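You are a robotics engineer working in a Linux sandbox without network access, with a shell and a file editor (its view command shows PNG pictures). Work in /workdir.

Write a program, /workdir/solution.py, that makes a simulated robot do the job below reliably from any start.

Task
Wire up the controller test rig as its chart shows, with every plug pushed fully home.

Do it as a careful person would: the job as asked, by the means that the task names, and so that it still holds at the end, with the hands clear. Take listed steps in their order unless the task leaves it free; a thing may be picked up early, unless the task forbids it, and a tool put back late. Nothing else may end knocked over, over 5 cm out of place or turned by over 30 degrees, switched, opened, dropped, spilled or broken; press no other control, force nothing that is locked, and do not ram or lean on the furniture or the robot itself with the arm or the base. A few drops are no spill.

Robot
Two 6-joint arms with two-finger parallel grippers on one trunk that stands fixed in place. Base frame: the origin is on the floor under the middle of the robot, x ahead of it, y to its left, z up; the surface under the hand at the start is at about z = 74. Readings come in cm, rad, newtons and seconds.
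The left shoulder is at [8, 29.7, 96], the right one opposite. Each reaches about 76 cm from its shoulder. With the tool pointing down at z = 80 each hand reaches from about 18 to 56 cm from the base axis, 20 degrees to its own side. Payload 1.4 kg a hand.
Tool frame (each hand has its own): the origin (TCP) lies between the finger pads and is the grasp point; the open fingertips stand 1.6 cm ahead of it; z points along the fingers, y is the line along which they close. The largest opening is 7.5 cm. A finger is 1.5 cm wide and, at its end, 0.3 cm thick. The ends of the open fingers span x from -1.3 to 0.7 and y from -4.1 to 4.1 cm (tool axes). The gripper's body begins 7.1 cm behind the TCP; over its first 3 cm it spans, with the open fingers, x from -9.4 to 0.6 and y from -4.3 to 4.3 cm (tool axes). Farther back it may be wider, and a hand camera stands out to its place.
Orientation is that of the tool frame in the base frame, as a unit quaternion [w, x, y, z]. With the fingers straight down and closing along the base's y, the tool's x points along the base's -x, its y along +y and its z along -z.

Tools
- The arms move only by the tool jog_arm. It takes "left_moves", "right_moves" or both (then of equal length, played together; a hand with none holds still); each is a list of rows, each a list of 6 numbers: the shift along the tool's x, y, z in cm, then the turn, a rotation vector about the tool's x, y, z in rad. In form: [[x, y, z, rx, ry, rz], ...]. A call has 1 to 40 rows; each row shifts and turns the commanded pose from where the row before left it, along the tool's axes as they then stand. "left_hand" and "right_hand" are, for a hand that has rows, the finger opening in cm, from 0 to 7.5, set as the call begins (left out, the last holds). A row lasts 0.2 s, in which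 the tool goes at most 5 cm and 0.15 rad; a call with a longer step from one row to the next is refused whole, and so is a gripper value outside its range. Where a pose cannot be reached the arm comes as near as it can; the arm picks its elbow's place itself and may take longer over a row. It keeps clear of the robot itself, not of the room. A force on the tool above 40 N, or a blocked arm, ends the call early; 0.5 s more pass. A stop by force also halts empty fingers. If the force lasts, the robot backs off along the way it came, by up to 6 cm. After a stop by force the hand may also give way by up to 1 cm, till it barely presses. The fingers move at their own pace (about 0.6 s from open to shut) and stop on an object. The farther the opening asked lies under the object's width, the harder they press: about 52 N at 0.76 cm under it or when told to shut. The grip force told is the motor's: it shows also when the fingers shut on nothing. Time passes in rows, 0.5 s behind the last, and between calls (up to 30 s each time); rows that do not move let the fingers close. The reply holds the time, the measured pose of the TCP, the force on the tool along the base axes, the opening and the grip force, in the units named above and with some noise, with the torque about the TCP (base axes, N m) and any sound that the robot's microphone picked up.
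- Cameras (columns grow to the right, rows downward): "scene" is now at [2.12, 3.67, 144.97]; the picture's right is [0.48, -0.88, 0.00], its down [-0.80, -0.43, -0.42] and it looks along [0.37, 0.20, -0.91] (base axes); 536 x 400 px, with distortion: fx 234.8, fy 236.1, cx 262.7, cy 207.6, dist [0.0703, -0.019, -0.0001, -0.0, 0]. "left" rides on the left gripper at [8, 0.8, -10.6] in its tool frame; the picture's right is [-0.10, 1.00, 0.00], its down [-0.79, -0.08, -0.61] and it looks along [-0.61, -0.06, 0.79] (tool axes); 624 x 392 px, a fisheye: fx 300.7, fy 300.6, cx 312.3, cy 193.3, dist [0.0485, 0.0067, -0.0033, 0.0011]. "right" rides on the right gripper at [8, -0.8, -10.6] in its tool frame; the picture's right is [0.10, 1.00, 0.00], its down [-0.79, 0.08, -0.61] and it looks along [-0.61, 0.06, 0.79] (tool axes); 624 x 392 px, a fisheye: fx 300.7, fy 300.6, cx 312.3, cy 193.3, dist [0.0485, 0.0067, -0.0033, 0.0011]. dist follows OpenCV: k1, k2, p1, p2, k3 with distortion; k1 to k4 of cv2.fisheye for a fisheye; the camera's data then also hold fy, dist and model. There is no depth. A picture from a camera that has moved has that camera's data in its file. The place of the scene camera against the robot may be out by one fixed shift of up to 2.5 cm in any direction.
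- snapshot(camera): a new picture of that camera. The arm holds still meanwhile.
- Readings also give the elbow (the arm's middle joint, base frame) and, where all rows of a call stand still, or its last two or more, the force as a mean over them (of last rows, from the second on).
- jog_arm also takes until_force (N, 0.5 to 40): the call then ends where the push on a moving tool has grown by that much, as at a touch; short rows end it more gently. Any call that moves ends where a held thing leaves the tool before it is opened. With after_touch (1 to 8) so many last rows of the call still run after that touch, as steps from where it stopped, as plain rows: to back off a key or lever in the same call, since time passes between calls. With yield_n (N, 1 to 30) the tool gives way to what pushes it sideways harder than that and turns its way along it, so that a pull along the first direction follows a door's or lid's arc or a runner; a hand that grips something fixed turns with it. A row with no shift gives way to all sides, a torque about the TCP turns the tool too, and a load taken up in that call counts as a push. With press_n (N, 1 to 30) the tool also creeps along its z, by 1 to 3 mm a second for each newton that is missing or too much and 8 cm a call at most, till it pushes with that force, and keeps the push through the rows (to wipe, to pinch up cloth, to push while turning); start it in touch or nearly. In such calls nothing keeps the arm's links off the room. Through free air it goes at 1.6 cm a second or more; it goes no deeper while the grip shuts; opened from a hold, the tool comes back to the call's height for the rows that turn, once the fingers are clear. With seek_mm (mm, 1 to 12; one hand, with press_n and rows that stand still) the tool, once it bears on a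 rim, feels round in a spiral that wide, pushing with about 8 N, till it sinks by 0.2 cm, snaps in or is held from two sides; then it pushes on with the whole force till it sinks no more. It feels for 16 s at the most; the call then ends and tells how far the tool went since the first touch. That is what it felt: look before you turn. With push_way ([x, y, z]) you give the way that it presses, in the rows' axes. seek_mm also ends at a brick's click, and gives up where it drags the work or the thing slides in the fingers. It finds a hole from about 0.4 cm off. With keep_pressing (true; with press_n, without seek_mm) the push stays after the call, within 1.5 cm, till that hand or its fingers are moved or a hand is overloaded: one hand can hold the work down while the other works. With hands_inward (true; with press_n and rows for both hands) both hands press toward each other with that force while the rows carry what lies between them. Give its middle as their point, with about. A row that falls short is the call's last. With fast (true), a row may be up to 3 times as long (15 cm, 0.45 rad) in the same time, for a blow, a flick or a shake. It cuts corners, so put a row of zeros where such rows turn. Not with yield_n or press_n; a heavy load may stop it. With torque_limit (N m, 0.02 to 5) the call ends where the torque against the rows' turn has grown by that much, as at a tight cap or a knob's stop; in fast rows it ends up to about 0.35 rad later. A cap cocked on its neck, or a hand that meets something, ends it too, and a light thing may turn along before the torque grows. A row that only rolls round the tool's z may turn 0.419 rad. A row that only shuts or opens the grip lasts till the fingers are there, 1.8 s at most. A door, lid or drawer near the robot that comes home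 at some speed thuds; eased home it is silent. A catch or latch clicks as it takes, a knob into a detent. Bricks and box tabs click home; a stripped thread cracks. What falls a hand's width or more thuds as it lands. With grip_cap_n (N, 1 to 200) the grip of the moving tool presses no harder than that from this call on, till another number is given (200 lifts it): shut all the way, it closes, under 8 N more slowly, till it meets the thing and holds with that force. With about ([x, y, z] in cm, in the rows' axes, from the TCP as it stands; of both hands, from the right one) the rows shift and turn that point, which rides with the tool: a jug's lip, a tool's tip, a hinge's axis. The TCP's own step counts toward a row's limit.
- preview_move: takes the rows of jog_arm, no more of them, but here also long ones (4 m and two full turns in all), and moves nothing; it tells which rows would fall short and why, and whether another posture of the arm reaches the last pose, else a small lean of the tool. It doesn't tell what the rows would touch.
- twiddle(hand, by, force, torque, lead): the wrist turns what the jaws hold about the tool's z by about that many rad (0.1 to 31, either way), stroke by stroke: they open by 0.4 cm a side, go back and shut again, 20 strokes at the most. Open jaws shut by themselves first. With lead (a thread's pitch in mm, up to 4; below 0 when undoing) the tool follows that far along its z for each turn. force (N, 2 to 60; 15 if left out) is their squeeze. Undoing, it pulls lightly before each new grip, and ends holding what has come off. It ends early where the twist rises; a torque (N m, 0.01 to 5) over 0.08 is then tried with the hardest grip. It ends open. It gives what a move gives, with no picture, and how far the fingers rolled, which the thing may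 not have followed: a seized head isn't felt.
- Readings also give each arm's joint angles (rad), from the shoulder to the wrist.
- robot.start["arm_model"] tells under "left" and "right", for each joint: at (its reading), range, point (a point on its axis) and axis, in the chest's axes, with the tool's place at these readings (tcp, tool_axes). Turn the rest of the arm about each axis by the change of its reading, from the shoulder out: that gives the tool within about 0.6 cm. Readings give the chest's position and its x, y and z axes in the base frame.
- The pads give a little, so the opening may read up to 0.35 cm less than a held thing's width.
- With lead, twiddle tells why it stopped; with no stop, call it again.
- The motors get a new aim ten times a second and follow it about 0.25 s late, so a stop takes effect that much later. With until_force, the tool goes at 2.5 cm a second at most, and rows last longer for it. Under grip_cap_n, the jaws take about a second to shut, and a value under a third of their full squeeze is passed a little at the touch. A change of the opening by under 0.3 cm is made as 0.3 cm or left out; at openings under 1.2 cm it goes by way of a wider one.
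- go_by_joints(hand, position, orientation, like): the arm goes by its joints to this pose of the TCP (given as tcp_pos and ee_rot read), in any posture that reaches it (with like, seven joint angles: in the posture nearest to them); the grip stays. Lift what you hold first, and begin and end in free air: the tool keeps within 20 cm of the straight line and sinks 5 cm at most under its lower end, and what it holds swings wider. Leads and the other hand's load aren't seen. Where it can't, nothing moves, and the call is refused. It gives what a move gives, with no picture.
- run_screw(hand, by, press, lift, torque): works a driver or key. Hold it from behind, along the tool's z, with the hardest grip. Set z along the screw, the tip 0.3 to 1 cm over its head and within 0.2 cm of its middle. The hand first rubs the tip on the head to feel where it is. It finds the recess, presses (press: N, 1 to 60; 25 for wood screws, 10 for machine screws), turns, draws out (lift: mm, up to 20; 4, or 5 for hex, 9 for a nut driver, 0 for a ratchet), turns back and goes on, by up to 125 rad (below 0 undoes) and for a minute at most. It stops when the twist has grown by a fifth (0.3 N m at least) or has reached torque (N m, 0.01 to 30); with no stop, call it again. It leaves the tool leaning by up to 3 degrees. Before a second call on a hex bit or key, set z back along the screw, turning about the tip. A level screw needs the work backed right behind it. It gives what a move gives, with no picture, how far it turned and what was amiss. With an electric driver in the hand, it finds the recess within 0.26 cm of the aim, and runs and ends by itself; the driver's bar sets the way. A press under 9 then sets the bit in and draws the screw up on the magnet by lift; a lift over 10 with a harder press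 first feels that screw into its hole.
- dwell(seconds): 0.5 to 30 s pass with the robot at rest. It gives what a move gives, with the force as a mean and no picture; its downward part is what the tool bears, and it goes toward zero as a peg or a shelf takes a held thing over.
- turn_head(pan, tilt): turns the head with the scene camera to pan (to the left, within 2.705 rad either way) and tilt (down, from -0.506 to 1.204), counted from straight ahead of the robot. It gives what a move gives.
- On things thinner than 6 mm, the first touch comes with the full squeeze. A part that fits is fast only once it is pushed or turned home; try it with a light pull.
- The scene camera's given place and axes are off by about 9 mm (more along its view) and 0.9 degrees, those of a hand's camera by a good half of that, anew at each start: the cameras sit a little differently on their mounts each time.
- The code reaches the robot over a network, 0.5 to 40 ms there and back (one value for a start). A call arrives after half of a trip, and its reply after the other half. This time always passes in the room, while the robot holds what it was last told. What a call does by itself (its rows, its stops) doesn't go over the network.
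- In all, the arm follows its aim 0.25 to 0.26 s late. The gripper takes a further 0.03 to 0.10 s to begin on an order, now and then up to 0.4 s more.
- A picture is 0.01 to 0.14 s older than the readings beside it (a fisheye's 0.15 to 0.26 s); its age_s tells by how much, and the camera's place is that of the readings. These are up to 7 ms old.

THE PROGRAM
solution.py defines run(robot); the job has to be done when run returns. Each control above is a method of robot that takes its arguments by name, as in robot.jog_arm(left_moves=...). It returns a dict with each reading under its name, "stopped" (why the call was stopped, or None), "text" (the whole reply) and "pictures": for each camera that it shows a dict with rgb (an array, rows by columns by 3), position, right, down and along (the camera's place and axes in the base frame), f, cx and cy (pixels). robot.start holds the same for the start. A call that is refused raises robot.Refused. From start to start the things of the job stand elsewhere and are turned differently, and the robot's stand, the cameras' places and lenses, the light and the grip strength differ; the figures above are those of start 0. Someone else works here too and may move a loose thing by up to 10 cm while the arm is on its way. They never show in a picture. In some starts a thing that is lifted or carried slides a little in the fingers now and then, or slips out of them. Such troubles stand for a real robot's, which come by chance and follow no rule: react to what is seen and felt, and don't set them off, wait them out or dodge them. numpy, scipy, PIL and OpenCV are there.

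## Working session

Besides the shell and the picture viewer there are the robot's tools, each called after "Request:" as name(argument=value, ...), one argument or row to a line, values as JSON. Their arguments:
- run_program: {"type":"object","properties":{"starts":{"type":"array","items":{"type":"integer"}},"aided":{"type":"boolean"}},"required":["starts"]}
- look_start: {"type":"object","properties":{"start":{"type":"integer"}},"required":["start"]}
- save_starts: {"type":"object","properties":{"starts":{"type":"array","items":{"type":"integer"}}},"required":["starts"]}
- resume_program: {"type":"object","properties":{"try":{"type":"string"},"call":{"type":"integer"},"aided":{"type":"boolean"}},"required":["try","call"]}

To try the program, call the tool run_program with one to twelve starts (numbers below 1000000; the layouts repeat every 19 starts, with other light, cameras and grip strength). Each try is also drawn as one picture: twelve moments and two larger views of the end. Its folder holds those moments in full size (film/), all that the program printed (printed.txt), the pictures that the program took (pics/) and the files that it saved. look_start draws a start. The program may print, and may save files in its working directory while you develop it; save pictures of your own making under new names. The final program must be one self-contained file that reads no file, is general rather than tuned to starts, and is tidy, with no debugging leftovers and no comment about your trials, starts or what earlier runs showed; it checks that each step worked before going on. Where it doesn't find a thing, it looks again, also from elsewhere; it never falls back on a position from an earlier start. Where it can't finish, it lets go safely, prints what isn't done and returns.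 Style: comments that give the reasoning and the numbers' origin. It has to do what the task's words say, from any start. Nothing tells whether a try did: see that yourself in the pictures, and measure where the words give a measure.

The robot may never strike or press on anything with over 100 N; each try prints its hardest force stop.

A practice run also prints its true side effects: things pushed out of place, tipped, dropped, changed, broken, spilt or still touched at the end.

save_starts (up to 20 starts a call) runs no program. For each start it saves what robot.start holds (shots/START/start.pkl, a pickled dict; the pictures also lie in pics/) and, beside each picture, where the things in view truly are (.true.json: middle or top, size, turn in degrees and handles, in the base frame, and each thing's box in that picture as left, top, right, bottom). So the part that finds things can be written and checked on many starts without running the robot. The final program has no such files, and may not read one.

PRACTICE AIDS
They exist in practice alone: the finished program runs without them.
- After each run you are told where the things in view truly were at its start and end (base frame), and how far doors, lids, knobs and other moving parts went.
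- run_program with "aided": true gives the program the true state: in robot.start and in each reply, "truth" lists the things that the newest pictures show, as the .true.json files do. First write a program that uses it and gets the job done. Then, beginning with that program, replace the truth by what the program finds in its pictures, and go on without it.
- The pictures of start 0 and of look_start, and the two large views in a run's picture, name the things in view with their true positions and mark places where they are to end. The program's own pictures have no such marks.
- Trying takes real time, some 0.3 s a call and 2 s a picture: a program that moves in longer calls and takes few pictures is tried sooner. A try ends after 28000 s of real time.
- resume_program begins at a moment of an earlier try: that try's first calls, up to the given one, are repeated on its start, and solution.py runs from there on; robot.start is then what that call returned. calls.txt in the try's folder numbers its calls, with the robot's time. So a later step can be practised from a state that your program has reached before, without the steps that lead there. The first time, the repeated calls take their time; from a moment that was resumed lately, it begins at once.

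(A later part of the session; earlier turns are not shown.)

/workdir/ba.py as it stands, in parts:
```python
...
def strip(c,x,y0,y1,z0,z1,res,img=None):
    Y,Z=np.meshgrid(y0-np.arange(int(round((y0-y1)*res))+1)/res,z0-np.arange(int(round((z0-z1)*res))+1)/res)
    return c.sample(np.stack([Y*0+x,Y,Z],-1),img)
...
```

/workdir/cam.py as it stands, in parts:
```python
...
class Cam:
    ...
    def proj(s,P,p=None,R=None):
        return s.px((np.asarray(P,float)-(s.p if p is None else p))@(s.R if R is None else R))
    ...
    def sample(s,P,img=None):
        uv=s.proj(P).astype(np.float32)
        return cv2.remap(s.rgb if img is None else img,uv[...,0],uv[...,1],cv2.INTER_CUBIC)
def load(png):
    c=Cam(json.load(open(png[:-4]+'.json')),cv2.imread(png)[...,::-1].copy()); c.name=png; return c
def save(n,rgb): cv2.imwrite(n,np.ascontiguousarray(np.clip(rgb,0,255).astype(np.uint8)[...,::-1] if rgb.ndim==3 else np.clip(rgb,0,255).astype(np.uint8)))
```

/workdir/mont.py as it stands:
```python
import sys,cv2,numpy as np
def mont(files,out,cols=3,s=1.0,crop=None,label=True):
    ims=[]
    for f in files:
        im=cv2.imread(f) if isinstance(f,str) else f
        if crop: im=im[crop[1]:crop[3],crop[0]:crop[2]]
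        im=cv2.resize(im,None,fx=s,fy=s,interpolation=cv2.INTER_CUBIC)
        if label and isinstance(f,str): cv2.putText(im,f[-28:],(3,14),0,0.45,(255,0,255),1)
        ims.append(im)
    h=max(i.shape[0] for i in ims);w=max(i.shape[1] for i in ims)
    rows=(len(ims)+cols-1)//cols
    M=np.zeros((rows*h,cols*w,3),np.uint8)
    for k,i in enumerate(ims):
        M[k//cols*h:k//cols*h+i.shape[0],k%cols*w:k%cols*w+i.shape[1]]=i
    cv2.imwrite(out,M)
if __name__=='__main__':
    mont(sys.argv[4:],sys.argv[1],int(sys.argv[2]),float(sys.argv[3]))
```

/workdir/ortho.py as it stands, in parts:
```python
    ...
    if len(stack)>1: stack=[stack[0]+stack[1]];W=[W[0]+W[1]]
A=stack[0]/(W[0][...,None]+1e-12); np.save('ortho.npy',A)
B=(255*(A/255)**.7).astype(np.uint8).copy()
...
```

View /workdir/v/a.png

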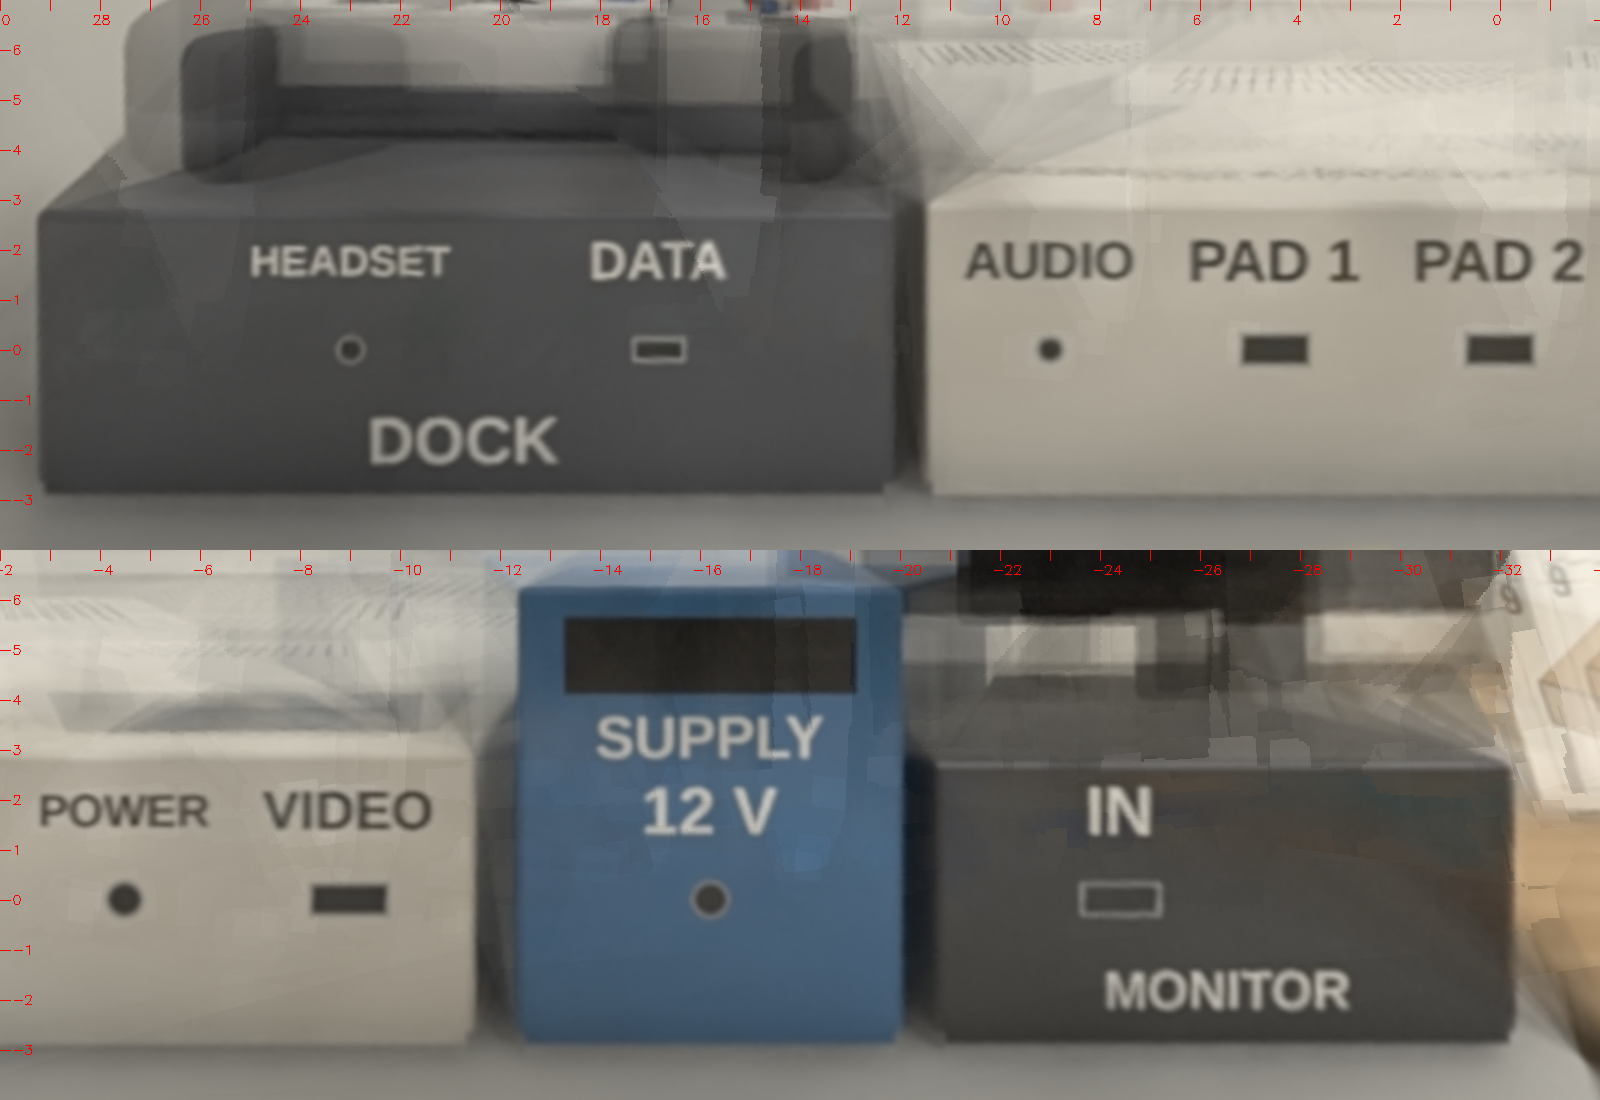

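```bash
cd /workdir; cat > fitmarks.py <<'E'
from cam import *
from scipy.optimize import minimize
from PIL import Image,ImageDraw,ImageFont
A=cv2.cvtColor(np.load('ortho.npy').astype(np.float32),cv2.COLOR_RGB2GRAY);res=50
WID=dict(zip("ACDEHIKLMNOPRSTUVWY12 ",[72,72,72,67,72,28,72,61,83,72,78,67,72,67,61,72,67,94,67,56,56,28]))
def hersh(t,th):
    im=np.zeros((160,110*len(t)+60),np.uint8);cv2.putText(im,t,(20,120),0,4,255,th,cv2.LINE_AA)
    x,y,w,h=cv2.boundingRect(im);return im[y:y+h,x:x+w]
def ail(t,sw):
    f=ImageFont.load_default(100);im=Image.new('L',(110*len(t)+60,160));ImageDraw.Draw(im).text((20,10),t,fill=255,font=f,stroke_width=sw)
    im=np.array(im);x,y,w,h=cv2.boundingRect(im);return im[y:y+h,x:x+w]
def hersh2(t,th):
    parts=[]
    for ch in t:
        if ch==' ': parts.append(np.zeros((72,26),np.uint8));continue
        g=hersh(ch,th); gap={'A':3,'V':2,'W':0,'Y':2,'T':2,'I':13}.get(ch,9)
        g=cv2.resize(g,(WID[ch]-gap,72),interpolation=cv2.INTER_AREA)
        parts.append(np.pad(g,((0,0),(gap//2,gap-gap//2))))
    im=np.hstack(parts);x,y,w,h=cv2.boundingRect(im);return im[y:y+h,x:x+w]
def ncc(ink,y,z,w,h,box):
    y0,z0,bw,bh=box
    Y,Z=np.meshgrid(y0+bw/2-np.arange(int(bw*res))/res,z0+bh/2-np.arange(int(bh*res))/res)
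    a=cv2.remap(A,((30-Y)*res).astype(np.float32),((7-Z)*res).astype(np.float32),1)
    ink=np.pad(ink,30);ink=cv2.GaussianBlur(ink.astype(np.float32),(0,0),(ink.shape[0]-60)/20)
    H,W=np.array(ink.shape)-60
    b=cv2.remap(ink,((y-Y)/w*W+W/2+29.5).astype(np.float32),((z-Z)/h*H+H/2+29.5).astype(np.float32),1)
    return np.corrcoef(a.ravel(),b.ravel())[0,1]
L={'HEADSET':(23,1.79,4,.62),'DATA':(16.85,1.79,2.7,.75),'DOCK':(20.73,-1.82,3.75,.9),'AUDIO':(9,1.79,3.4,.75),'PAD 1':(4.5,1.79,3.4,.8),'PAD 2':(0,1.79,3.4,.8),'POWER':(-4.5,1.79,3.4,.65),'VIDEO':(-9,1.79,3.4,.75),'SUPPLY':(-16.2,3.25,4.5,.85),'12 V':(-16.2,1.79,2.7,.9),'IN':(-24.4,1.79,1.25,.95),'MONITOR':(-26.55,-1.8,4.9,.78)}
for t,v in L.items():
    o=[]
    for fn,a in [(hersh,16),(hersh2,16),(hersh2,20),(ail,3)]:
        ink=fn(t,a);box=(v[0],v[1],v[2]+.6,v[3]+.5)
        r=minimize(lambda x:-abs(ncc(ink,*x,box)),v,method='Nelder-Mead',options=dict(xatol=1e-3,fatol=1e-5,initial_simplex=np.vstack([v,v+np.eye(4)*.04])))
        o.append(f'{-r.fun:.2f} {r.x.round(2)}')
    print(t,*o,sep=' | ')
S={'H':(22.98,.45,.45,1),'D':(16.87,.95,.4,0),'A':(9,.45,.45,1),'1':(4.5,1.3,.55,0),'2':(0,1.3,.55,0),'P':(-4.5,.65,.65,1),'V':(-9,1.5,.55,0),'S':(-16.2,.65,.65,1),'M':(-24.4,1.5,.55,0),'disp':(-16.2,5.8,1.5,0)}
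from scipy.optimize import least_squares
from scipy.special import erf
for k,(y0,w0,h0,rd) in S.items():
    z0=4.88 if k=='disp' else 0
    Y,Z=np.meshgrid(y0+w0/2+.35-np.arange(int((w0+.7)*res))/res,z0+h0/2+.35-np.arange(int((h0+.7)*res))/res)
    a=cv2.remap(A,((30-Y)*res).astype(np.float32),((7-Z)*res).astype(np.float32),1)
    def f(x):
        y,z,w,h,s=x
        d=np.hypot(Y-y,Z-z)-w/2 if rd else np.maximum(abs(Y-y)-w/2,abs(Z-z)-h/2)
        B=np.stack([erf(d/s).ravel(),erf((d-.07)/s).ravel(),np.ones(d.size)],1);c=np.linalg.lstsq(B,a.ravel(),rcond=None)[0];f.c=c
        return B@c-a.ravel()
    r=least_squares(f,[y0,z0,w0,h0,.06]);c=f.c;print(k,r.x.round(3).tolist(),'hole,rim,face',np.array([c[2]-c[0]-c[1],c[2]+c[0]-c[1],c.sum()]))
E
python3 fitmarks.py
```

```text
HEADSET | 0.95 [22.98  1.79  4.01  0.6 ] | 0.96 [22.98  1.79  3.97  0.6 ] | 0.97 [22.98  1.79  3.98  0.61] | 0.95 [22.98  1.79  4.02  0.61]
DATA | 0.95 [16.81  1.79  2.72  0.78] | 0.94 [16.81  1.8   2.65  0.77] | 0.93 [16.81  1.8   2.65  0.78] | 0.93 [16.81  1.79  2.67  0.75]
DOCK | 0.98 [20.72 -1.8   3.73  0.94] | 0.98 [20.74 -1.8   3.71  0.95] | 0.97 [20.74 -1.8   3.71  0.98] | 0.96 [20.73 -1.79  3.73  0.92]
AUDIO | 0.97 [9.03 1.8  3.38 0.76] | 0.96 [9.04 1.8  3.37 0.77] | 0.96 [9.04 1.8  3.38 0.78] | 0.96 [9.02 1.8  3.39 0.75]
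PAD 1 | 0.74 [4.45 1.78 3.5  0.85] | 0.92 [4.58 1.78 3.22 0.86] | 0.91 [4.57 1.79 3.24 0.88] | 0.95 [4.59 1.78 3.16 0.83]
PAD 2 | 0.73 [-0.06  1.79  3.38  0.85] | 0.91 [0.06 1.79 3.32 0.85] | 0.91 [0.06 1.79 3.33 0.87] | 0.95 [0.01 1.79 3.34 0.84]
POWER | 0.93 [-4.46  1.78  3.42  0.65] | 0.94 [-4.47  1.79  3.36  0.66] | 0.94 [-4.47  1.79  3.37  0.67] | 0.95 [-4.47  1.8   3.3   0.66]
VIDEO | 0.96 [-8.93  1.8   3.42  0.77] | 0.96 [-8.95  1.8   3.37  0.78] | 0.96 [-8.95  1.8   3.38  0.8 ] | 0.96 [-8.93  1.81  3.41  0.77]
SUPPLY | 0.97 [-16.22   3.25   4.52   0.85] | 0.90 [-16.26   3.25   4.54   0.85] | 0.91 [-16.25   3.25   4.53   0.87] | 0.93 [-16.24   3.26   4.59   0.86]
12 V | 0.90 [-16.22   1.79   2.52   0.95] | 0.91 [-16.16   1.8    2.81   0.97] | 0.91 [-16.16   1.8    2.79   0.99] | 0.93 [-16.2    1.81   2.72   0.93]
IN | 0.98 [-24.39   1.8    1.2    1.03] | 0.98 [-24.39   1.8    1.2    1.03] | 0.98 [-24.39   1.8    1.21   1.02] | 0.99 [-24.38   1.8    1.19   0.96]
MONITOR | 0.96 [-26.54  -1.79   4.84   0.78] | 0.95 [-26.54  -1.79   4.83   0.78] | 0.96 [-26.54  -1.79   4.83   0.79] | 0.96 [-26.51  -1.79   4.81   0.77]
H [22.997, 0.013, 0.416, -22.537, 0.074] hole,rim,face [26.23 93.86 40.67]
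D [16.83, 0.016, 0.909, 0.34, 0.073] hole,rim,face [ 27.66 128.14  45.75]
A [9.005, 0.016, 0.488, 9.455, 0.112] hole,rim,face [ 26.74 181.05 136.6 ]
1 [4.5, 0.014, 1.264, 0.524, 0.066] hole,rim,face [ 32.79  99.84 140.6 ]
2 [0.008, 0.015, 1.345, 0.601, 0.097] hole,rim,face [ 33.54 169.13 138.67]
P [-4.483, 0.017, 0.597, 0.65, 0.07] hole,rim,face [ 29.09  87.73 130.71]
V [-8.98, 0.018, 1.508, 0.59, 0.089] hole,rim,face [ 29.34 135.9  126.97]
S [-16.2, 0.021, 0.611, -80.481, 0.073] hole,rim,face [31.8  98.   59.09]
M [-24.404, 0.021, 1.467, 0.535, 0.079] hole,rim,face [ 36.19 118.02  41.53]
disp [-16.196, 4.915, 5.86, 1.525, 0.064] hole,rim,face [18.06 48.83 49.73]
```

```bash
cd /workdir; python3 - <<'E'
from cam import *
from mont import mont
c=load('runs/004_start3/pics/056_left.png')
res=40
X,Z=np.meshgrid(50-np.arange(22*res)/res,106-np.arange(19*res)/res)
im=c.sample(np.stack([X,X*0-7.0,Z],-1)); im=(255*(im/255.)**.6).astype(np.uint8).copy()
for k in range(0,22): cv2.line(im,(k*res,0),(k*res,759),(255,0,0) if k%5==0 else (255,150,150)) if k%1==0 else 0
for k in range(0,19): cv2.line(im,(0,k*res),(879,k*res),(255,0,0) if k%5==0 else (255,150,150))
c=load('runs/004_start3/pics/053_right.png')
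b=cv2.resize((255*(c.rgb[::-1,::-1][110:262,230:400]/255.)**.6).astype(np.uint8),None,fx=5,fy=5,interpolation=cv2.INTER_CUBIC)
save('v/a.png',np.hstack([im,b]))
good=pickle.load(open('ba2.pkl','rb'))
out=[]
for c in good:
    if c.name in ('runs/004_start3/pics/027_left.png','runs/004_start3/pics/030_left.png','runs/004_start3/pics/049_right.png'):
        Y,X=np.meshgrid(35-np.arange(62*28)/28,-1-np.arange(15*28)/28)
        out.append(c.sample(np.stack([X,Y,X*0-2.4],-1)))
print([c.name[5:] for c in good][:20])
save('v/b.png',np.vstack(out))
E
```

```text
['004_start3/pics/004_left.png', '004_start3/pics/007_left.png', '004_start3/pics/009_left.png', '004_start3/pics/011_left.png', '004_start3/pics/013_left.png', '004_start3/pics/016_left.png', '004_start3/pics/018_left.png', '004_start3/pics/020_left.png', '004_start3/pics/022_left.png', '004_start3/pics/025_left.png', '004_start3/pics/027_left.png', '004_start3/pics/029_left.png', '004_start3/pics/033_right.png', '004_start3/pics/035_right.png', '004_start3/pics/037_right.png', '004_start3/pics/039_right.png', '004_start3/pics/042_right.png', '004_start3/pics/044_right.png', '004_start3/pics/046_right.png', '004_start3/pics/049_right.png']
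```

View /workdir/v/a.png

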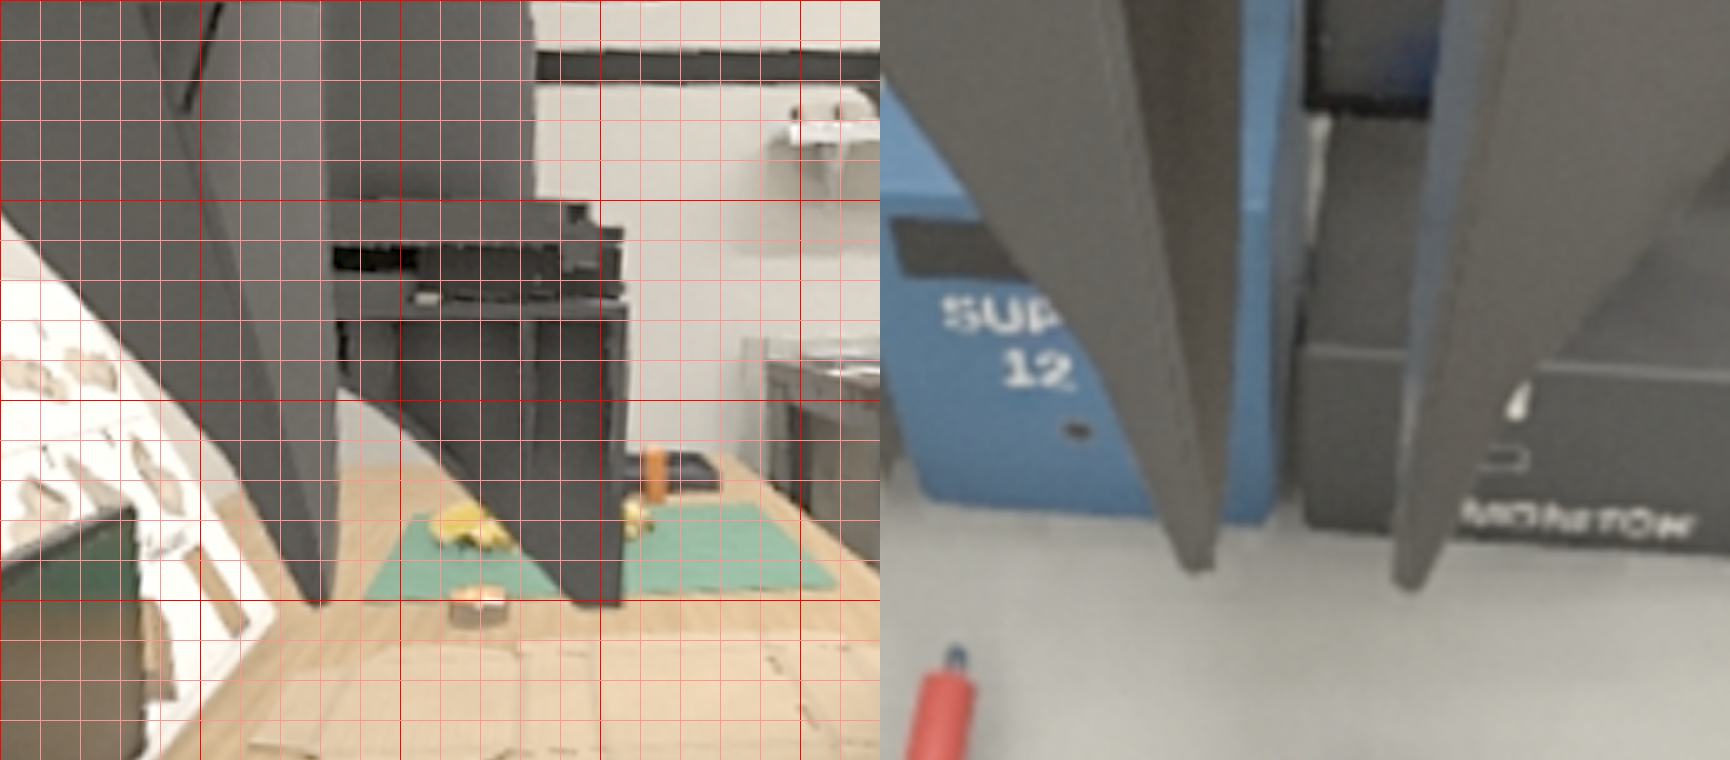

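View /workdir/v/b.png

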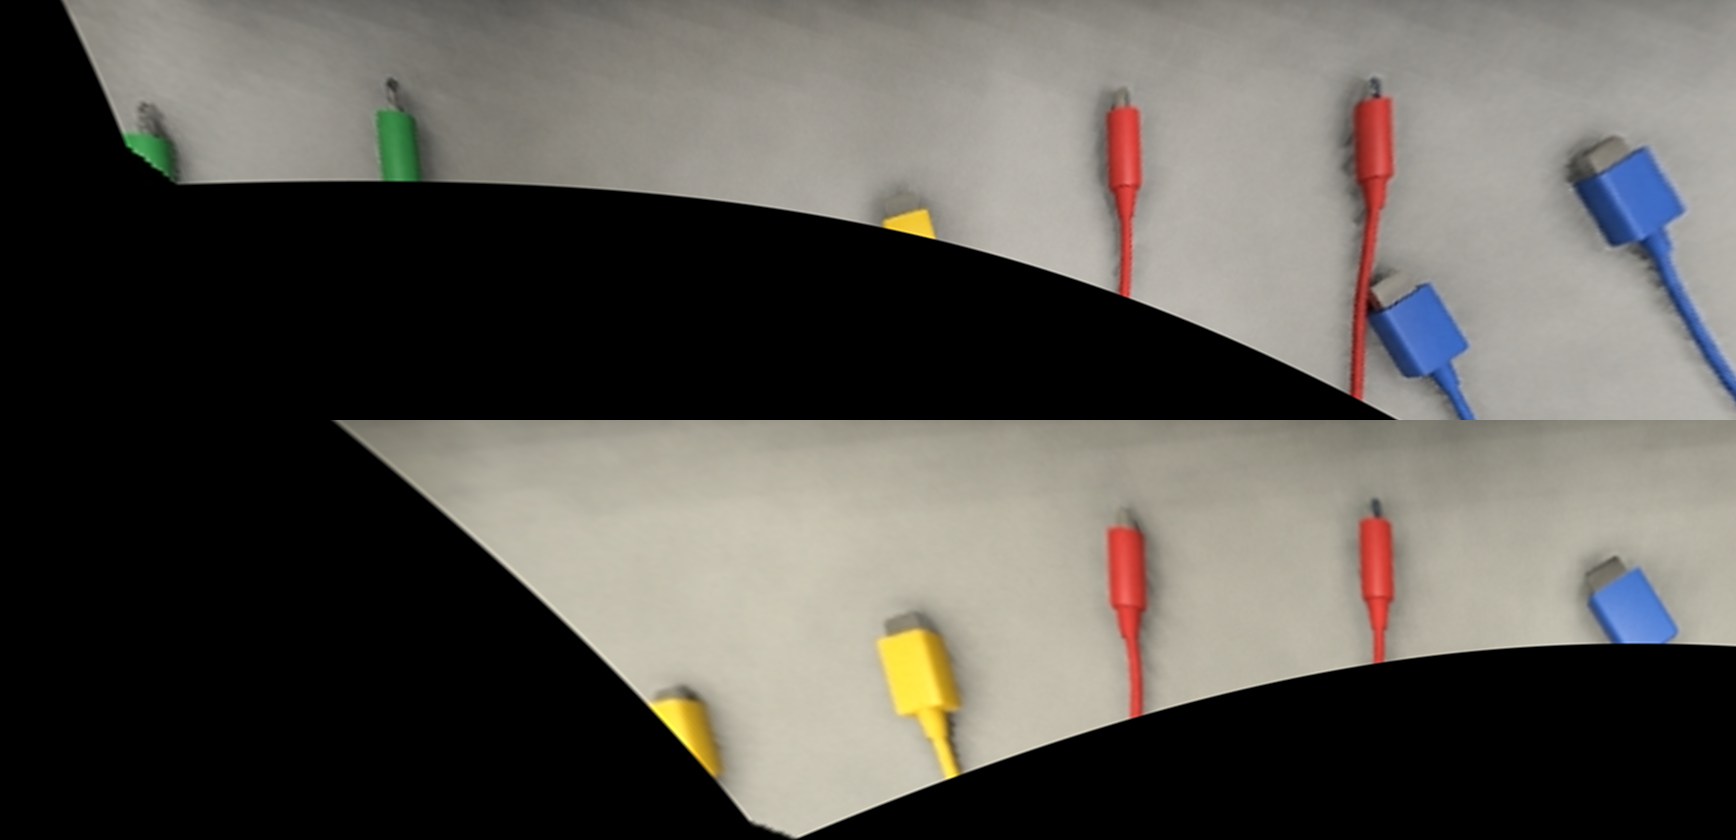

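```bash
cd /workdir; cat > sil.py <<'E'
from cam import *
from scipy.ndimage import map_coordinates, gaussian_filter1d
def ring(x,w,h,r,n=6):
    a=(np.arange(4*n)//n*np.pi/2+np.arange(4*n)%n*np.pi/2/(n-1))
    q=np.arange(4*n)//n
    sy=np.where((q==0)|(q==3),1,-1); sz=np.where(q<2,1,-1)
    return np.stack([np.full(4*n,x),sy*(w/2-r)+r*np.cos(a),sz*(h/2-r)+r*np.sin(a)],1)
def parts(d,rnd):
    w,h,L,r,e,rl,r0,r1=d
    if rnd: h=w;r=w/2
    e=abs(e);r=max(r,e+1e-3)
    body=np.vstack([ring(0,w-2*e,h-2*e,r-e),ring(-e,w,h,r),ring(-L+e,w,h,r),ring(-L,w-2*e,h-2*e,r-e)])
    rel=np.vstack([ring(-L,2*r0,2*r0,r0),ring(-L-rl,2*r1,2*r1,r1)])
    cab=np.vstack([ring(-L-rl+.1,.7,.7,.35),ring(-L-rl-2,1.5,1.5,.75)])
    return [body,rel,cab]
def chroma(rgb,col):
    r,g,b=[rgb[...,i].astype(np.float32) for i in range(3)]
    return {'green':g-(r+b)/2,'yellow':(r+g)/2-b,'red':r-(g+b)/2,'blue':b-(r+g)/2}[col]
def outline(c,PP,p,R):
    UV=[c.proj(P@R.T+p) for P in PP]; H=[cv2.convexHull(u.astype(np.float32),returnPoints=False)[:,0] for u in UV]
    out=[]
    for k in range(2):
        u=UV[k][H[k]];v=np.roll(u,-1,0);l=np.linalg.norm(v-u,axis=1);cum=np.r_[0,np.cumsum(l)]
        s=np.arange(.5,cum[-1],1.5);i=np.searchsorted(cum,s)-1;t=(s-cum[i])/l[i]
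        q=u[i]+(v-u)[i]*t[:,None];n=((v-u)[i]/l[i,None])[:,::-1]*[1,-1];n*=np.sign(((q-u.mean(0))*n).sum(1))[:,None]
        ok=np.ones(len(q),bool)
        for j in range(3):
            if j!=k:
                poly=UV[j][H[j]].astype(np.float32)
                ok&=np.array([cv2.pointPolygonTest(poly,(float(a),float(b)),True)<-1.5 for a,b in q+n*1.0])
        for a,b,tt,qq,nn in zip(H[k][i][ok],np.roll(H[k],-1)[i][ok],t[ok],q[ok],n[ok]): out.append((k,a,b,tt,*qq,*nn))
    return np.array(out)
def edges(F,q,n,reach):
    s=np.arange(-reach-2.5,reach+2.51,.25);uv=q[:,None]+n[:,None]*s[:,None]
    pr=map_coordinates(F,[uv[...,1],uv[...,0]],order=1,mode='nearest')
    g=-gaussian_filter1d(pr,3.2,axis=1,order=1,mode='nearest')
    i=g[:,10:-10].argmax(1)+10;r=np.arange(len(q));a,b,cc=g[r,i-1],g[r,i],g[r,i+1]
    ok=(b>a)&(b>=cc)&(pr[r,i-9]-pr[r,i+9]>20)&(pr[r,i+9]<.5*pr[r,i-9])&(uv[...,0].min(1)>0)&(uv[...,0].max(1)<F.shape[1]-1)&(uv[...,1].min(1)>0)&(uv[...,1].max(1)<F.shape[0]-1)
    return s[i]+.25*(a-cc)/(2*np.minimum(a-2*b+cc,-1e-6)),ok
E
cat > plugba.py <<'E'
from sil import *
from scipy.optimize import least_squares
good=pickle.load(open('ba2.pkl','rb'))
D={'audio':[1.1,1.1,2.8,.55,.05,1.2,.36,.24],'slim':[1.4,1.0,2.7,.2,.1,1.0,.36,.24],'wide':[1.7,1.1,2.6,.2,.1,1.0,.36,.24],'barrel':[1.2,1.2,2.8,.6,.05,1.0,.36,.24],'video':[2.1,1.2,2.7,.2,.1,1.0,.36,.24]}
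TOT={'audio':4.2,'slim':3.4,'wide':3.7,'barrel':3.8,'video':3.7}
res=[]
for kind in D:
    rnd=kind in('audio','barrel');items=[]
    for st in (3,13,8):
        for t in json.load(open(f'shots/{st}/pics/000_left.true.json'))['things']+json.load(open(f'shots/{st}/pics/000_right.true.json'))['things']:
            if kind in t['name'] and not any(i['t']==t['centre'] for i in items):
                a=np.radians(t['yaw']+90);ax=np.array([np.cos(a),np.sin(a),0])
                items.append(dict(st=st,t=t['centre'],col=t['name'].split()[0],x=np.r_[np.array(t['centre'])+ax*(D[kind][2]-TOT[kind]/2)-[47.5,14,76.95],a],a=a))
    d=np.array(D[kind])
    for it,reach in enumerate([8,8,5,3,2,1.5,1.5]):
        obs=[];PP=parts(d,rnd)
        for k,I in enumerate(items):
            for c in good:
                if f"start{I['st']}/" not in c.name: continue
                u=c.proj(I['x'][:3])
                if not(10<u[0]<614 and 20<u[1]<200) or np.linalg.norm(c.p-I['x'][:3])>28: continue
                o=outline(c,PP,I['x'][:3],Rot.from_euler('z',I['x'][3]).as_matrix())
                e,ok=edges(chroma(c.rgb,I['col']),o[:,4:6],o[:,6:8],reach)
                if ok.sum()>20: obs.append((k,c,o[ok],e[ok]))
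        def f(x):
            dd=x[:8] if it>1 else d;PP=parts(dd,rnd);V=np.vstack(PP[:2]);r=[]
            for k,c,o,e in obs:
                X=x[8+4*k:12+4*k];off=(o[:,0]*len(PP[0])).astype(int)
                P=V[o[:,1].astype(int)+off]*(1-o[:,3:4])+V[o[:,2].astype(int)+off]*o[:,3:4]
                r.append(((c.proj(P@Rot.from_euler('z',X[3]).as_matrix().T+X[:3])-o[:,4:6])*o[:,6:8]).sum(1)-e)
            return np.concatenate(r+[(x[:8]-D[kind])*3,(x[8:].reshape(-1,4)[:,2]+2.4)*(30 if it<2 else 1)])
        r=least_squares(f,np.r_[d,np.ravel([I['x'] for I in items])],loss='cauchy',f_scale=1 if it<3 else .3,max_nfev=12)
        d=r.x[:8]
        for k,I in enumerate(items): I['x']=r.x[8+4*k:12+4*k];I['n']=sum(o[0]==k for o in obs)
    print(kind,d.round(3).tolist(),'res',np.median(abs(r.fun)))
    for I in items:
        a=I['x'][3];cen=I['x'][:3]-np.array([np.cos(a),np.sin(a),0])*(d[2]-TOT[kind]/2)
        print('  ',I['st'],I['n'],cen,np.array(I['t'])-cen,round(np.degrees(a-I['a']),1),'table',round(cen[2]-(d[0] if rnd else d[1])/2,2))
        if I['n']>2: res.append((*cen,*I['t']))
res=np.array(res);print(np.polyfit(res[:,1],res[:,4],1).tolist(),np.polyfit(res[:,0],res[:,3],1).tolist())
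E
time python3 plugba.py
```

```text
audio [1.015, 1.1, 2.638, 0.55, -0.005, 1.199, 0.4, 0.231] res 0.10938504339546645
   3 0 [   4.44 -155.79   -2.4 ] [ 36.56 200.89  76.9 ] -6547.9 table -2.91
   3 0 [12.63 14.07 -2.4 ] [29.27 21.93 76.9 ] 10079.2 table -2.91
   13 0 [284.  -82.   -2.4] [-247.2  122.3   76.9] -9527.6 table -2.91
   13 3 [-11.82  16.29  -2.61] [47.32 14.91 77.11] 0.9 table -3.11
   8 0 [31.21 54.58 -2.4 ] [ 9.79 -9.08 76.9 ] 252.3 table -2.91
   8 0 [-44504.67   -187.22     -2.4 ] [44547.77   223.82    76.9 ] 519.8 table -2.91
slim [1.321, 0.977, 2.692, 0.21, 0.033, 1.003, 0.401, 0.264] res 0.1570386906052223
   3 5 [-12.1   11.12  -2.7 ] [47.4  14.68 77.2 ] 0.7 table -3.19
   13 9 [-5.38 12.07 -2.65] [47.58 14.73 77.15] 0.4 table -3.14
   8 0 [-3.79 13.9  -2.4 ] [47.49 14.   76.9 ] 0.0 table -2.89
wide [1.623, 1.087, 2.71, 0.232, -0.05, 1.003, 0.4, 0.268] res 0.1742460168694332
   3 8 [-9.56  2.48 -2.61] [47.46 14.52 77.11] 0.3 table -3.15
   13 15 [-3.66  3.25 -2.58] [47.56 14.55 77.08] -0.2 table -3.13
   8 0 [-6.41  5.03 -2.4 ] [47.61 13.97 76.9 ] 0.0 table -2.94
barrel [1.14, 1.2, 2.629, 0.6, 0.006, 1.008, 0.409, 0.266] res 0.17676735380561634
   3 16 [-5.72 -5.13 -2.54] [47.42 14.33 77.14] 0.1 table -3.11
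   3 12 [ -5.4  -14.1   -2.54] [47.4  14.1  77.14] 0.0 table -3.11
   13 10 [-8.51 -0.67 -2.51] [47.41 14.57 77.11] -0.7 table -3.08
   13 3 [-12.7   -8.75  -2.59] [47.3  14.35 77.19] 0.5 table -3.16
   8 4 [-8.28 -4.67 -2.58] [47.38 14.47 77.18] -0.4 table -3.15
   8 4 [-10.94 -13.24  -2.59] [47.24 14.24 77.19] 0.0 table -3.16
video [2.026, 1.202, 2.72, 0.257, 0.065, 1.004, 0.399, 0.259] res 0.1399478969459855
   3 5 [-12.41 -15.46  -2.55] [47.41 14.06 77.15] 0.3 table -3.15
   3 8 [ -7.6  -23.06  -2.54] [47.5  13.86 77.14] 0.1 table -3.14
   13 8 [-11.42 -14.99  -2.57] [47.42 14.09 77.17] 0.1 table -3.17
   13 7 [ -9.09 -23.68  -2.56] [47.39 13.88 77.16] -0.1 table -3.16
   8 3 [ -7.99 -17.24  -2.57] [47.49 14.04 77.17] -0.2 table -3.17
   8 3 [ -6.93 -26.16  -2.55] [47.53 13.86 77.15] -0.4 table -3.15
[1.0245776319449722, 14.485027929191316] [1.0217899830164754, 47.61611367297928]
real	0m12.130s
user	0m19.700s
sys	0m0.968s
```

```bash
cd /workdir; mkdir -p src; cat > src/p1_view.py <<'E'
import cv2
import numpy as np
from scipy.ndimage import gaussian_filter1d, map_coordinates
from scipy.optimize import least_squares
from scipy.spatial.transform import Rotation


# ---------------------------------------------------------------- geometry

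def turn(vector):
    return Rotation.from_rotvec(vector).as_matrix()


def pose(position=(0, 0, 0), axes=np.eye(3)):
    matrix = np.eye(4)
    matrix[:3, :3], matrix[:3, 3] = axes, position
    return matrix


def place(matrix, points):
    return np.asarray(points, float) @ matrix[:3, :3].T + matrix[:3, 3]


def nudged(matrix, step):
    """The pose shifted by step[:3] and turned about its own origin by step[3:]."""
    return pose(matrix[:3, 3] + step[:3], turn(step[3:]) @ matrix[:3, :3])


def difference(target, origin):
    """The step that nudges origin onto target."""
    spin = Rotation.from_matrix(target[:3, :3] @ origin[:3, :3].T).as_rotvec()
    return np.r_[target[:3, 3] - origin[:3, 3], spin]


def heading(yaw):
    return turn([0, 0, yaw])


def hand_axes(lean, yaw=0.0):
    """Fingers down, then leant forward (degrees) and swung about the vertical (rad)."""
    return heading(yaw) @ turn([0, -np.radians(lean), 0]) @ np.diag([-1.0, 1.0, -1.0])


inverse = np.linalg.inv


class Picture:
    """A camera's picture with its lens; pose is where the camera is taken to be."""

    def __init__(self, data):
        self.rgb = np.ascontiguousarray(data["rgb"])
        self.grey = cv2.cvtColor(self.rgb, cv2.COLOR_RGB2GRAY).astype(np.float32)
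        axes = np.array([data["right"], data["down"], data["along"]], float).T
        self.read = pose(data["position"], Rotation.from_matrix(axes).as_matrix())
        self.pose = self.read.copy()
        self.focal = np.array([data["f"], data.get("fy", data["f"])])
        self.centre = np.array([data["cx"], data["cy"]])
        self.dist = np.r_[data.get("dist", []), np.zeros(5)]
        self.fisheye = data.get("model") == "fisheye"

    def pixels(self, points, camera=None):
        camera = self.pose if camera is None else camera
        q = (np.asarray(points, float) - camera[:3, 3]) @ camera[:3, :3]
        k = self.dist
        if self.fisheye:
            r = np.hypot(q[..., 0], q[..., 1]) + 1e-9
            t = np.arctan2(r, q[..., 2])
            gain = t * np.polyval([k[3], k[2], k[1], k[0], 1], t * t) / r
        else:
            depth = np.maximum(q[..., 2], 1e-3)
            r2 = np.minimum((q[..., 0] ** 2 + q[..., 1] ** 2) / depth ** 2, 3.0)
            gain = np.polyval([k[4], k[1], k[0], 1], r2) / depth
        return q[..., :2] * gain[..., None] * self.focal + self.centre

    def holds(self, uv, margin=2):
        size = np.array(self.grey.shape[::-1]) - 1
        return np.all((uv > margin) & (uv < size - margin), axis=-1)

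    def sample(self, image, points, camera=None):
        uv = self.pixels(points, camera).astype(np.float32)
        return cv2.remap(image, uv[..., 0], uv[..., 1], cv2.INTER_CUBIC)


# ---------------------------------------------------------------- the rig's front
# The four devices stand in a row with their fronts in one plane. The rig frame
# has its origin in the mouth of PAD 2, x into the devices, y to the left, z up.
# The sizes (cm) are those of the equipment, taken from rectified close-ups;
# where the rig stands is found anew in every picture.

MAT = -3.2
# left edge, right edge, top edge, grey value
FRONTS = [(29.85, 12.35, 2.75, 45), (11.8, -11.8, 2.9, 140),
          (-12.65, -20.5, 6.3, 60), (-21.2, -32.9, 2.7, 42)]
# y, and the width and height of the mouth (equal: it is round)
SOCKETS = {"HEADSET": (23.5, .42, .42), "DATA": (17.2, .92, .34),
           "AUDIO": (9.2, .42, .42), "PAD 1": (4.6, 1.29, .54), "PAD 2": (0.0, 1.29, .54),
           "POWER": (-4.6, .62, .62), "VIDEO": (-9.2, 1.49, .54),
           "12 V": (-16.56, .62, .62), "IN": (-24.95, 1.49, .54)}
# text, y, z, width, height
LABELS = [("HEADSET", 23.48, 1.81, 4.10, .61), ("DATA", 17.18, 1.81, 2.78, .80),
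          ("DOCK", 21.17, -1.86, 3.81, .96), ("AUDIO", 9.22, 1.82, 3.45, .78),
          ("PAD 1", 4.60, 1.81, 3.4, .87), ("PAD 2", 0.0, 1.81, 3.45, .87),
          ("POWER", -4.57, 1.81, 3.50, .66), ("VIDEO", -9.14, 1.82, 3.50, .79),
          ("SUPPLY", -16.59, 3.31, 4.62, .87), ("12 V", -16.56, 1.81, 2.7, .97),
          ("IN", -24.94, 1.82, 1.23, 1.05), ("MONITOR", -27.14, -1.85, 4.95, .80)]
DISPLAY = (-16.56, 5.01, 5.99, 1.56)
RES = 20            # px per cm of the drawing: what a hand camera resolves from 15 cm
TOP_LEFT = (36.0, 11.0)
PLANE_Y, PLANE_Z = np.meshgrid(TOP_LEFT[0] - np.arange(76 * RES) / RES,
                               TOP_LEFT[1] - np.arange(19 * RES) / RES)
PLANE = np.stack([np.zeros_like(PLANE_Y), PLANE_Y, PLANE_Z], axis=-1)


def lettering(text):
    """The ink (0..1) of a line of bold capitals, cut to its outline."""
    words = []
    for word in text.split():
        ink = np.zeros((160, 110 * len(word) + 60), np.uint8)
        cv2.putText(ink, word, (20, 120), cv2.FONT_HERSHEY_SIMPLEX, 4, 255, 16, cv2.LINE_AA)
        left, _, width, _ = cv2.boundingRect(ink)
        words += [ink[:, left:left + width], np.zeros((160, 50), np.uint8)]
    ink = np.hstack(words)
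    left, top, width, height = cv2.boundingRect(ink)
    return ink[top:top + height, left:left + width].astype(np.float32) / 255


def draw_front():
    """A grey drawing of the fronts, and the boxes (y, z, width, height) of its landmarks."""
    def cover(y, z, width, height):
        dy, dz = abs(PLANE_Y - y) - width / 2, abs(PLANE_Z - z) - height / 2
        outside = np.hypot(PLANE_Y - y, PLANE_Z - z) - width / 2 if width == height else np.maximum(dy, dz)
        return np.clip(0.5 - outside * RES, 0, 1)

    def paint(share, grey):
        drawing[:] += share * (grey - drawing)

    drawing = np.full(PLANE_Y.shape, 90, np.float32)
    marks = []
    for left, right, top, grey in FRONTS:
        paint(cover((left + right) / 2, (top + MAT) / 2, left - right, top - MAT), grey)
    light = drawing > 100
    for y, width, height in SOCKETS.values():
        paint(cover(y, 0, width + .16, height + .16), 110)
        paint(cover(y, 0, width, height), 28)
        marks.append((y, 0, width + .7, height + .7))
    for text, y, z, width, height in LABELS:
        ink = cv2.GaussianBlur(np.pad(lettering(text), 10), (0, 0), 2)
        rows, columns = np.array(ink.shape) - 20
        u = (y - PLANE_Y) / width * columns + columns / 2 + 9.5
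        v = (z - PLANE_Z) / height * rows + rows / 2 + 9.5
        paint(cv2.remap(ink, u.astype(np.float32), v.astype(np.float32), cv2.INTER_LINEAR),
              np.where(light, 28, 170))
        marks.append((y, z, width + .5, height + .5))
    paint(cover(*DISPLAY), 18)
    y, z, width, height = DISPLAY
    marks += [(y + side * (width / 2 - .3), z, 1.4, height + .5) for side in (1, -1)]
    return cv2.GaussianBlur(drawing, (0, 0), 0.9), marks


def window(box, grow=0):
    """The part of the drawing that a box covers, grown by some pixels."""
    y, z, width, height = box
    u, v = round((TOP_LEFT[0] - y) * RES), round((TOP_LEFT[1] - z) * RES)
    du, dv = round(width * RES / 2) + grow, round(height * RES / 2) + grow
    return slice(v - dv, v + dv + 1), slice(u - du, u + du + 1)


DRAWING, MARKS = draw_front()


def summit(before, at, after):
    """Where a parabola through three neighbouring values peaks."""
    return (before - after) / (2 * np.minimum(before - 2 * at + after, -1e-9))


def match_marks(picture, reach):
    """For each landmark in view: its correlation at all shifts up to reach (px)."""
    maps = {}
    for box in MARKS:
        if picture.holds(picture.pixels(PLANE[window(box)][[0, -1], [0, -1]])).all():
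            seen = picture.sample(picture.grey, PLANE[window(box, reach)])
            maps[box] = cv2.matchTemplate(seen, DRAWING[window(box)], cv2.TM_CCOEFF_NORMED)
    return maps


def peak_shift(scores):
    """The best shift (y, z in cm) in a correlation map and its score, 0 if on the rim."""
    v, u = np.unravel_index(scores.argmax(), scores.shape)
    reach = len(scores) // 2
    if max(abs(u - reach), abs(v - reach)) == reach:
        return np.zeros(2), 0.0
    shift = reach - np.array([u + summit(*scores[v, u - 1:u + 2]), v + summit(*scores[v - 1:v + 2, u])])
    return shift / RES, scores[v, u]


def locate(picture, slack=(1.0, 0.04)):
    """Refine picture.pose from the landmarks on the fronts; returns how many agree.

    slack is how far (cm, rad) the given pose may be out.
    """
    prior = picture.pose.copy()
    weights = 1 / np.repeat(slack, 3)
    # All landmarks vote for one shift first, since alike sockets repeat every 4.6 cm.
    maps = match_marks(picture, 2 * RES)
    if len(maps) < 4:
        return 0
    votes = sum(np.maximum(cv2.dilate(m, np.ones((7, 7))), 0) ** 3 for m in maps.values())
    picture.pose[1:3, 3] -= peak_shift(cv2.GaussianBlur(votes, (0, 0), 2))[0]
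    step = difference(picture.pose, prior)
    for reach, least, spread in ((16, .6, 1.0), (7, .65, .3), (4, .7, .15)):
        points, seen, trust = [], [], []
        for box, scores in match_marks(picture, reach).items():
            shift, score = peak_shift(scores)
            if score > least:
                points.append([0, box[0], box[1]])
                seen.append(picture.pixels(np.r_[0, box[:2] + shift]))
                # A half hidden landmark correlates worse and its peak is less sure.
                trust.append(min(1.0, .1 / (1 - score + 1e-6)))
        if len(points) < 4:
            picture.pose = prior
            return 0
        trust = np.array(trust)[:, None] / spread

        def misses(x):
            return picture.pixels(points, nudged(prior, x)) - seen

        for _ in range(3):
            soft = trust / np.sqrt(1 + ((misses(step) * trust) ** 2).sum(1, keepdims=True) / 4)
            step = least_squares(lambda x: np.r_[(misses(x) * soft).ravel(), x * weights], step, method="lm").x
        picture.pose = nudged(prior, step)
    picture.misses = dict(zip(map(tuple, points), zip(misses(step), trust[:, 0] * spread)))
    return int((np.linalg.norm(misses(step), axis=1) < .6).sum())
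E
cat > t_loc.py <<'E'
import pickle,json,time,cam
exec(open('src/p1_view.py').read())
np.set_printoptions(precision=2,suppress=True,linewidth=170)
def loadpic(png):
    d=json.load(open(png[:-4]+'.json'));d['rgb']=cv2.imread(png)[...,::-1];return Picture(d)
good=pickle.load(open('ba2.pkl','rb'));D=[];M={}
t=time.time()
for c in good:
    p=loadpic(c.name);p.pose[:3,3]-=[47.6,14.5,77.2]
    n=locate(p);ref=pose((c.p-[0,.007,.016])*1.0222,c.R);d=difference(p.pose,ref);d[3:]*=57.3;D.append(d)
    if n<7 or abs(d[3:]).max()>.8: print(c.name[5:],n,d)
    q=loadpic(c.name);q.pose=ref
    for box,s in match_marks(q,4).items():
        sh,sc=peak_shift(s)
        if sc>.8: M.setdefault(box,[]).append(np.r_[sh,sc])
print((time.time()-t)/len(good),np.median(D,0),np.std(D,0))
for b in MARKS: print(b[:2],len(M.get(b,[])),np.median(M.get(b,[[0,0,0]]),0).round(3).tolist())
E
python3 t_loc.py
```

```text
0.08475618470798839 [ 0.04  0.    0.09 -0.01  0.3  -0.02] [0.04 0.01 0.06 0.02 0.19 0.02]
(23.5, 0) 14 [0.001, -0.004, 0.939]
(17.2, 0) 18 [-0.002, 0.0, 0.907]
(9.2, 0) 36 [-0.001, -0.003, 0.986]
(4.6, 0) 39 [-0.004, -0.001, 0.991]
(0.0, 0) 38 [0.0, -0.0, 0.989]
(-4.6, 0) 42 [0.01, 0.0, 0.988]
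(-9.2, 0) 36 [0.019, 0.002, 0.988]
(-16.56, 0) 34 [-0.005, 0.005, 0.918]
(-24.95, 0) 18 [-0.002, 0.005, 0.876]
(23.48, 1.81) 18 [-0.007, -0.002, 0.903]
(17.18, 1.81) 17 [-0.001, 0.007, 0.921]
(21.17, -1.86) 21 [-0.011, 0.007, 0.932]
(9.22, 1.82) 25 [0.0, 0.002, 0.907]
(4.6, 1.81) 30 [0.09, -0.005, 0.859]
(0.0, 1.81) 30 [-0.044, 0.005, 0.846]
(-4.57, 1.81) 38 [0.001, -0.0, 0.896]
(-9.14, 1.82) 27 [0.006, 0.005, 0.913]
(-16.59, 3.31) 30 [0.007, 0.0, 0.941]
(-16.56, 1.81) 32 [-0.004, 0.005, 0.883]
(-24.94, 1.82) 25 [0.018, -0.003, 0.949]
(-27.14, -1.85) 23 [0.023, 0.003, 0.914]
(-13.864999999999998, 5.01) 31 [-0.014, -0.021, 0.984]
(-19.255, 5.01) 23 [-0.025, -0.018, 0.983]
```

```bash
cd /workdir; python3 - <<'E'
src=open('fitmarks.py').read().split("L={")[0]
exec(src)
for t,v in {'PAD':(5.05,1.79,2.35,.83),'PAD ':(.55,1.79,2.35,.83),'12':(-15.6,1.79,1.4,.95),'V':(-17.1,1.79,.9,.95),'2':(-1.4,1.79,.55,.83),'1':(3.1,1.79,.35,.83)}.items():
    ink=hersh(t.strip(),16);box=(v[0],v[1],v[2]+.45,v[3]+.5)
    r=minimize(lambda x:-abs(ncc(ink,*x,box)),v,method='Nelder-Mead',options=dict(xatol=1e-3,fatol=1e-5,initial_simplex=np.vstack([v,v+np.eye(4)*.04])))
    print(t,-r.fun,((r.x-[.007,.016,0,0])*1.0222).round(3).tolist())
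E
cat > src/p3_arm.py <<'E'

# ---------------------------------------------------------------- the arms

class Arm:
    """One arm, moved to poses of its tool in the rig frame."""

    def __init__(self, robot, side):
        self.robot, self.side = robot, side
        self.reply = robot.start
        self.command = self.read()
        self.mount = inverse(self.read()) @ Picture(robot.start["pictures"][side]).read
        self.error = np.zeros(6)

    def read(self):
        w, x, y, z = self.reply[self.side + "_ee_rot"]
        return pose(self.reply[self.side + "_tcp_pos"], Rotation.from_quat([x, y, z, w]).as_matrix())

    def reading(self, name):
        return np.array(self.reply[f"{self.side}_{name}"])

    def rows(self, start, goal, pace=4.5):
        step = difference(goal, start)
        count = int(max(np.linalg.norm(step[:3]) / pace, np.linalg.norm(step[3:]) / .14)) + 1
        return [np.r_[axes.T @ step[:3], axes.T @ step[3:]] / count
                for axes in (nudged(start, step * k / count)[:3, :3] for k in range(count))]

    def jog(self, rows, opening=None, **options):
        options[self.side + "_moves"] = [[float(v) for v in row] for row in rows]
        if opening is not None:
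            options[self.side + "_hand"] = float(opening)
        self.reply = self.robot.jog_arm(**options)
        for row in rows:
            self.command = self.command @ pose(row[:3], turn(row[3:]))
        return self.reply["stopped"]

    def send(self, goal, pace=4.5, rest=0, **options):
        return self.jog(self.rows(self.command, goal, pace) + [np.zeros(6)] * rest, **options)

    def snapshot(self):
        return Picture(self.robot.snapshot(camera=self.side)["pictures"][self.side])
E
cat src/p1_view.py src/p3_arm.py > solution.py; cat >> solution.py <<'E'
np.set_printoptions(precision=2,suppress=True,linewidth=170)
def D(d): return np.r_[d[:3]*10,np.degrees(d[3:])]
def run(robot):
    a=Arm(robot,'left'); b=Arm(robot,'right')
    b.send(pose([32,-25,95],hand_axes(25)))
    a.send(pose([38,20,88],hand_axes(35)),opening=1.5)
    g=pose([42,20,80],hand_axes(35)); ref=None
    def show(tag,pic=True):
        nonlocal ref
        s=''
        if pic:
            p=a.snapshot();p.pose[:3,3]-=[47.6,14.5,77.2];n=locate(p);t=p.pose@inverse(a.mount);r=p.read@inverse(a.mount);t[:3,3]+=[47.6,14.5,77.2]
            s=f'vis-read {D(difference(t,r))} {n}'
        print(tag,'read-g',D(difference(a.read(),g)),s,a.reading('ft_force'),a.reply['clock'])
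    a.send(g);show('arrive')
    for k in range(4): a.reply=robot.dwell(seconds=[.5,1,2,4][k]);show('dwell',k==3)
    for ax in (1,2,0):
        for d in (.1,.1,.1,-.1,-.1,-.1):
            s=np.zeros(6);s[ax]=d;a.send(nudged(a.command,s),rest=3);show(f'{ax} {d}',ax==1)
    a.send(pose([30,23,78],hand_axes(35)),rest=3);g=a.command.copy();show('above')
    print(a.send(pose([30,23,73],hand_axes(35)),pace=.3,until_force=5));print(a.reply['text'][:420]);show('touch')
    a.reply=robot.dwell(seconds=2);show('dwell')
    a.jog([np.zeros(6)]*3);show('zero')
    a.jog(a.rows(g,nudged(g,np.array([0,0,3,0,0,0.])))+[np.zeros(6)]*8);show('up3')
E
```

```text
PAD 0.9423686084790519 [5.147, 1.804, 2.412, 0.871]
PAD  0.9310518334280903 [0.553, 1.804, 2.408, 0.874]
12 0.9208157562520196 [-15.952, 1.834, 1.349, 0.971]
V 0.9823308857376286 [-17.487, 1.804, 0.869, 1.025]
2 0.9560731213148664 [-1.385, 1.827, 0.661, 0.871]
1 0.8781775879489224 [3.281, 1.817, 0.427, 0.923]
```

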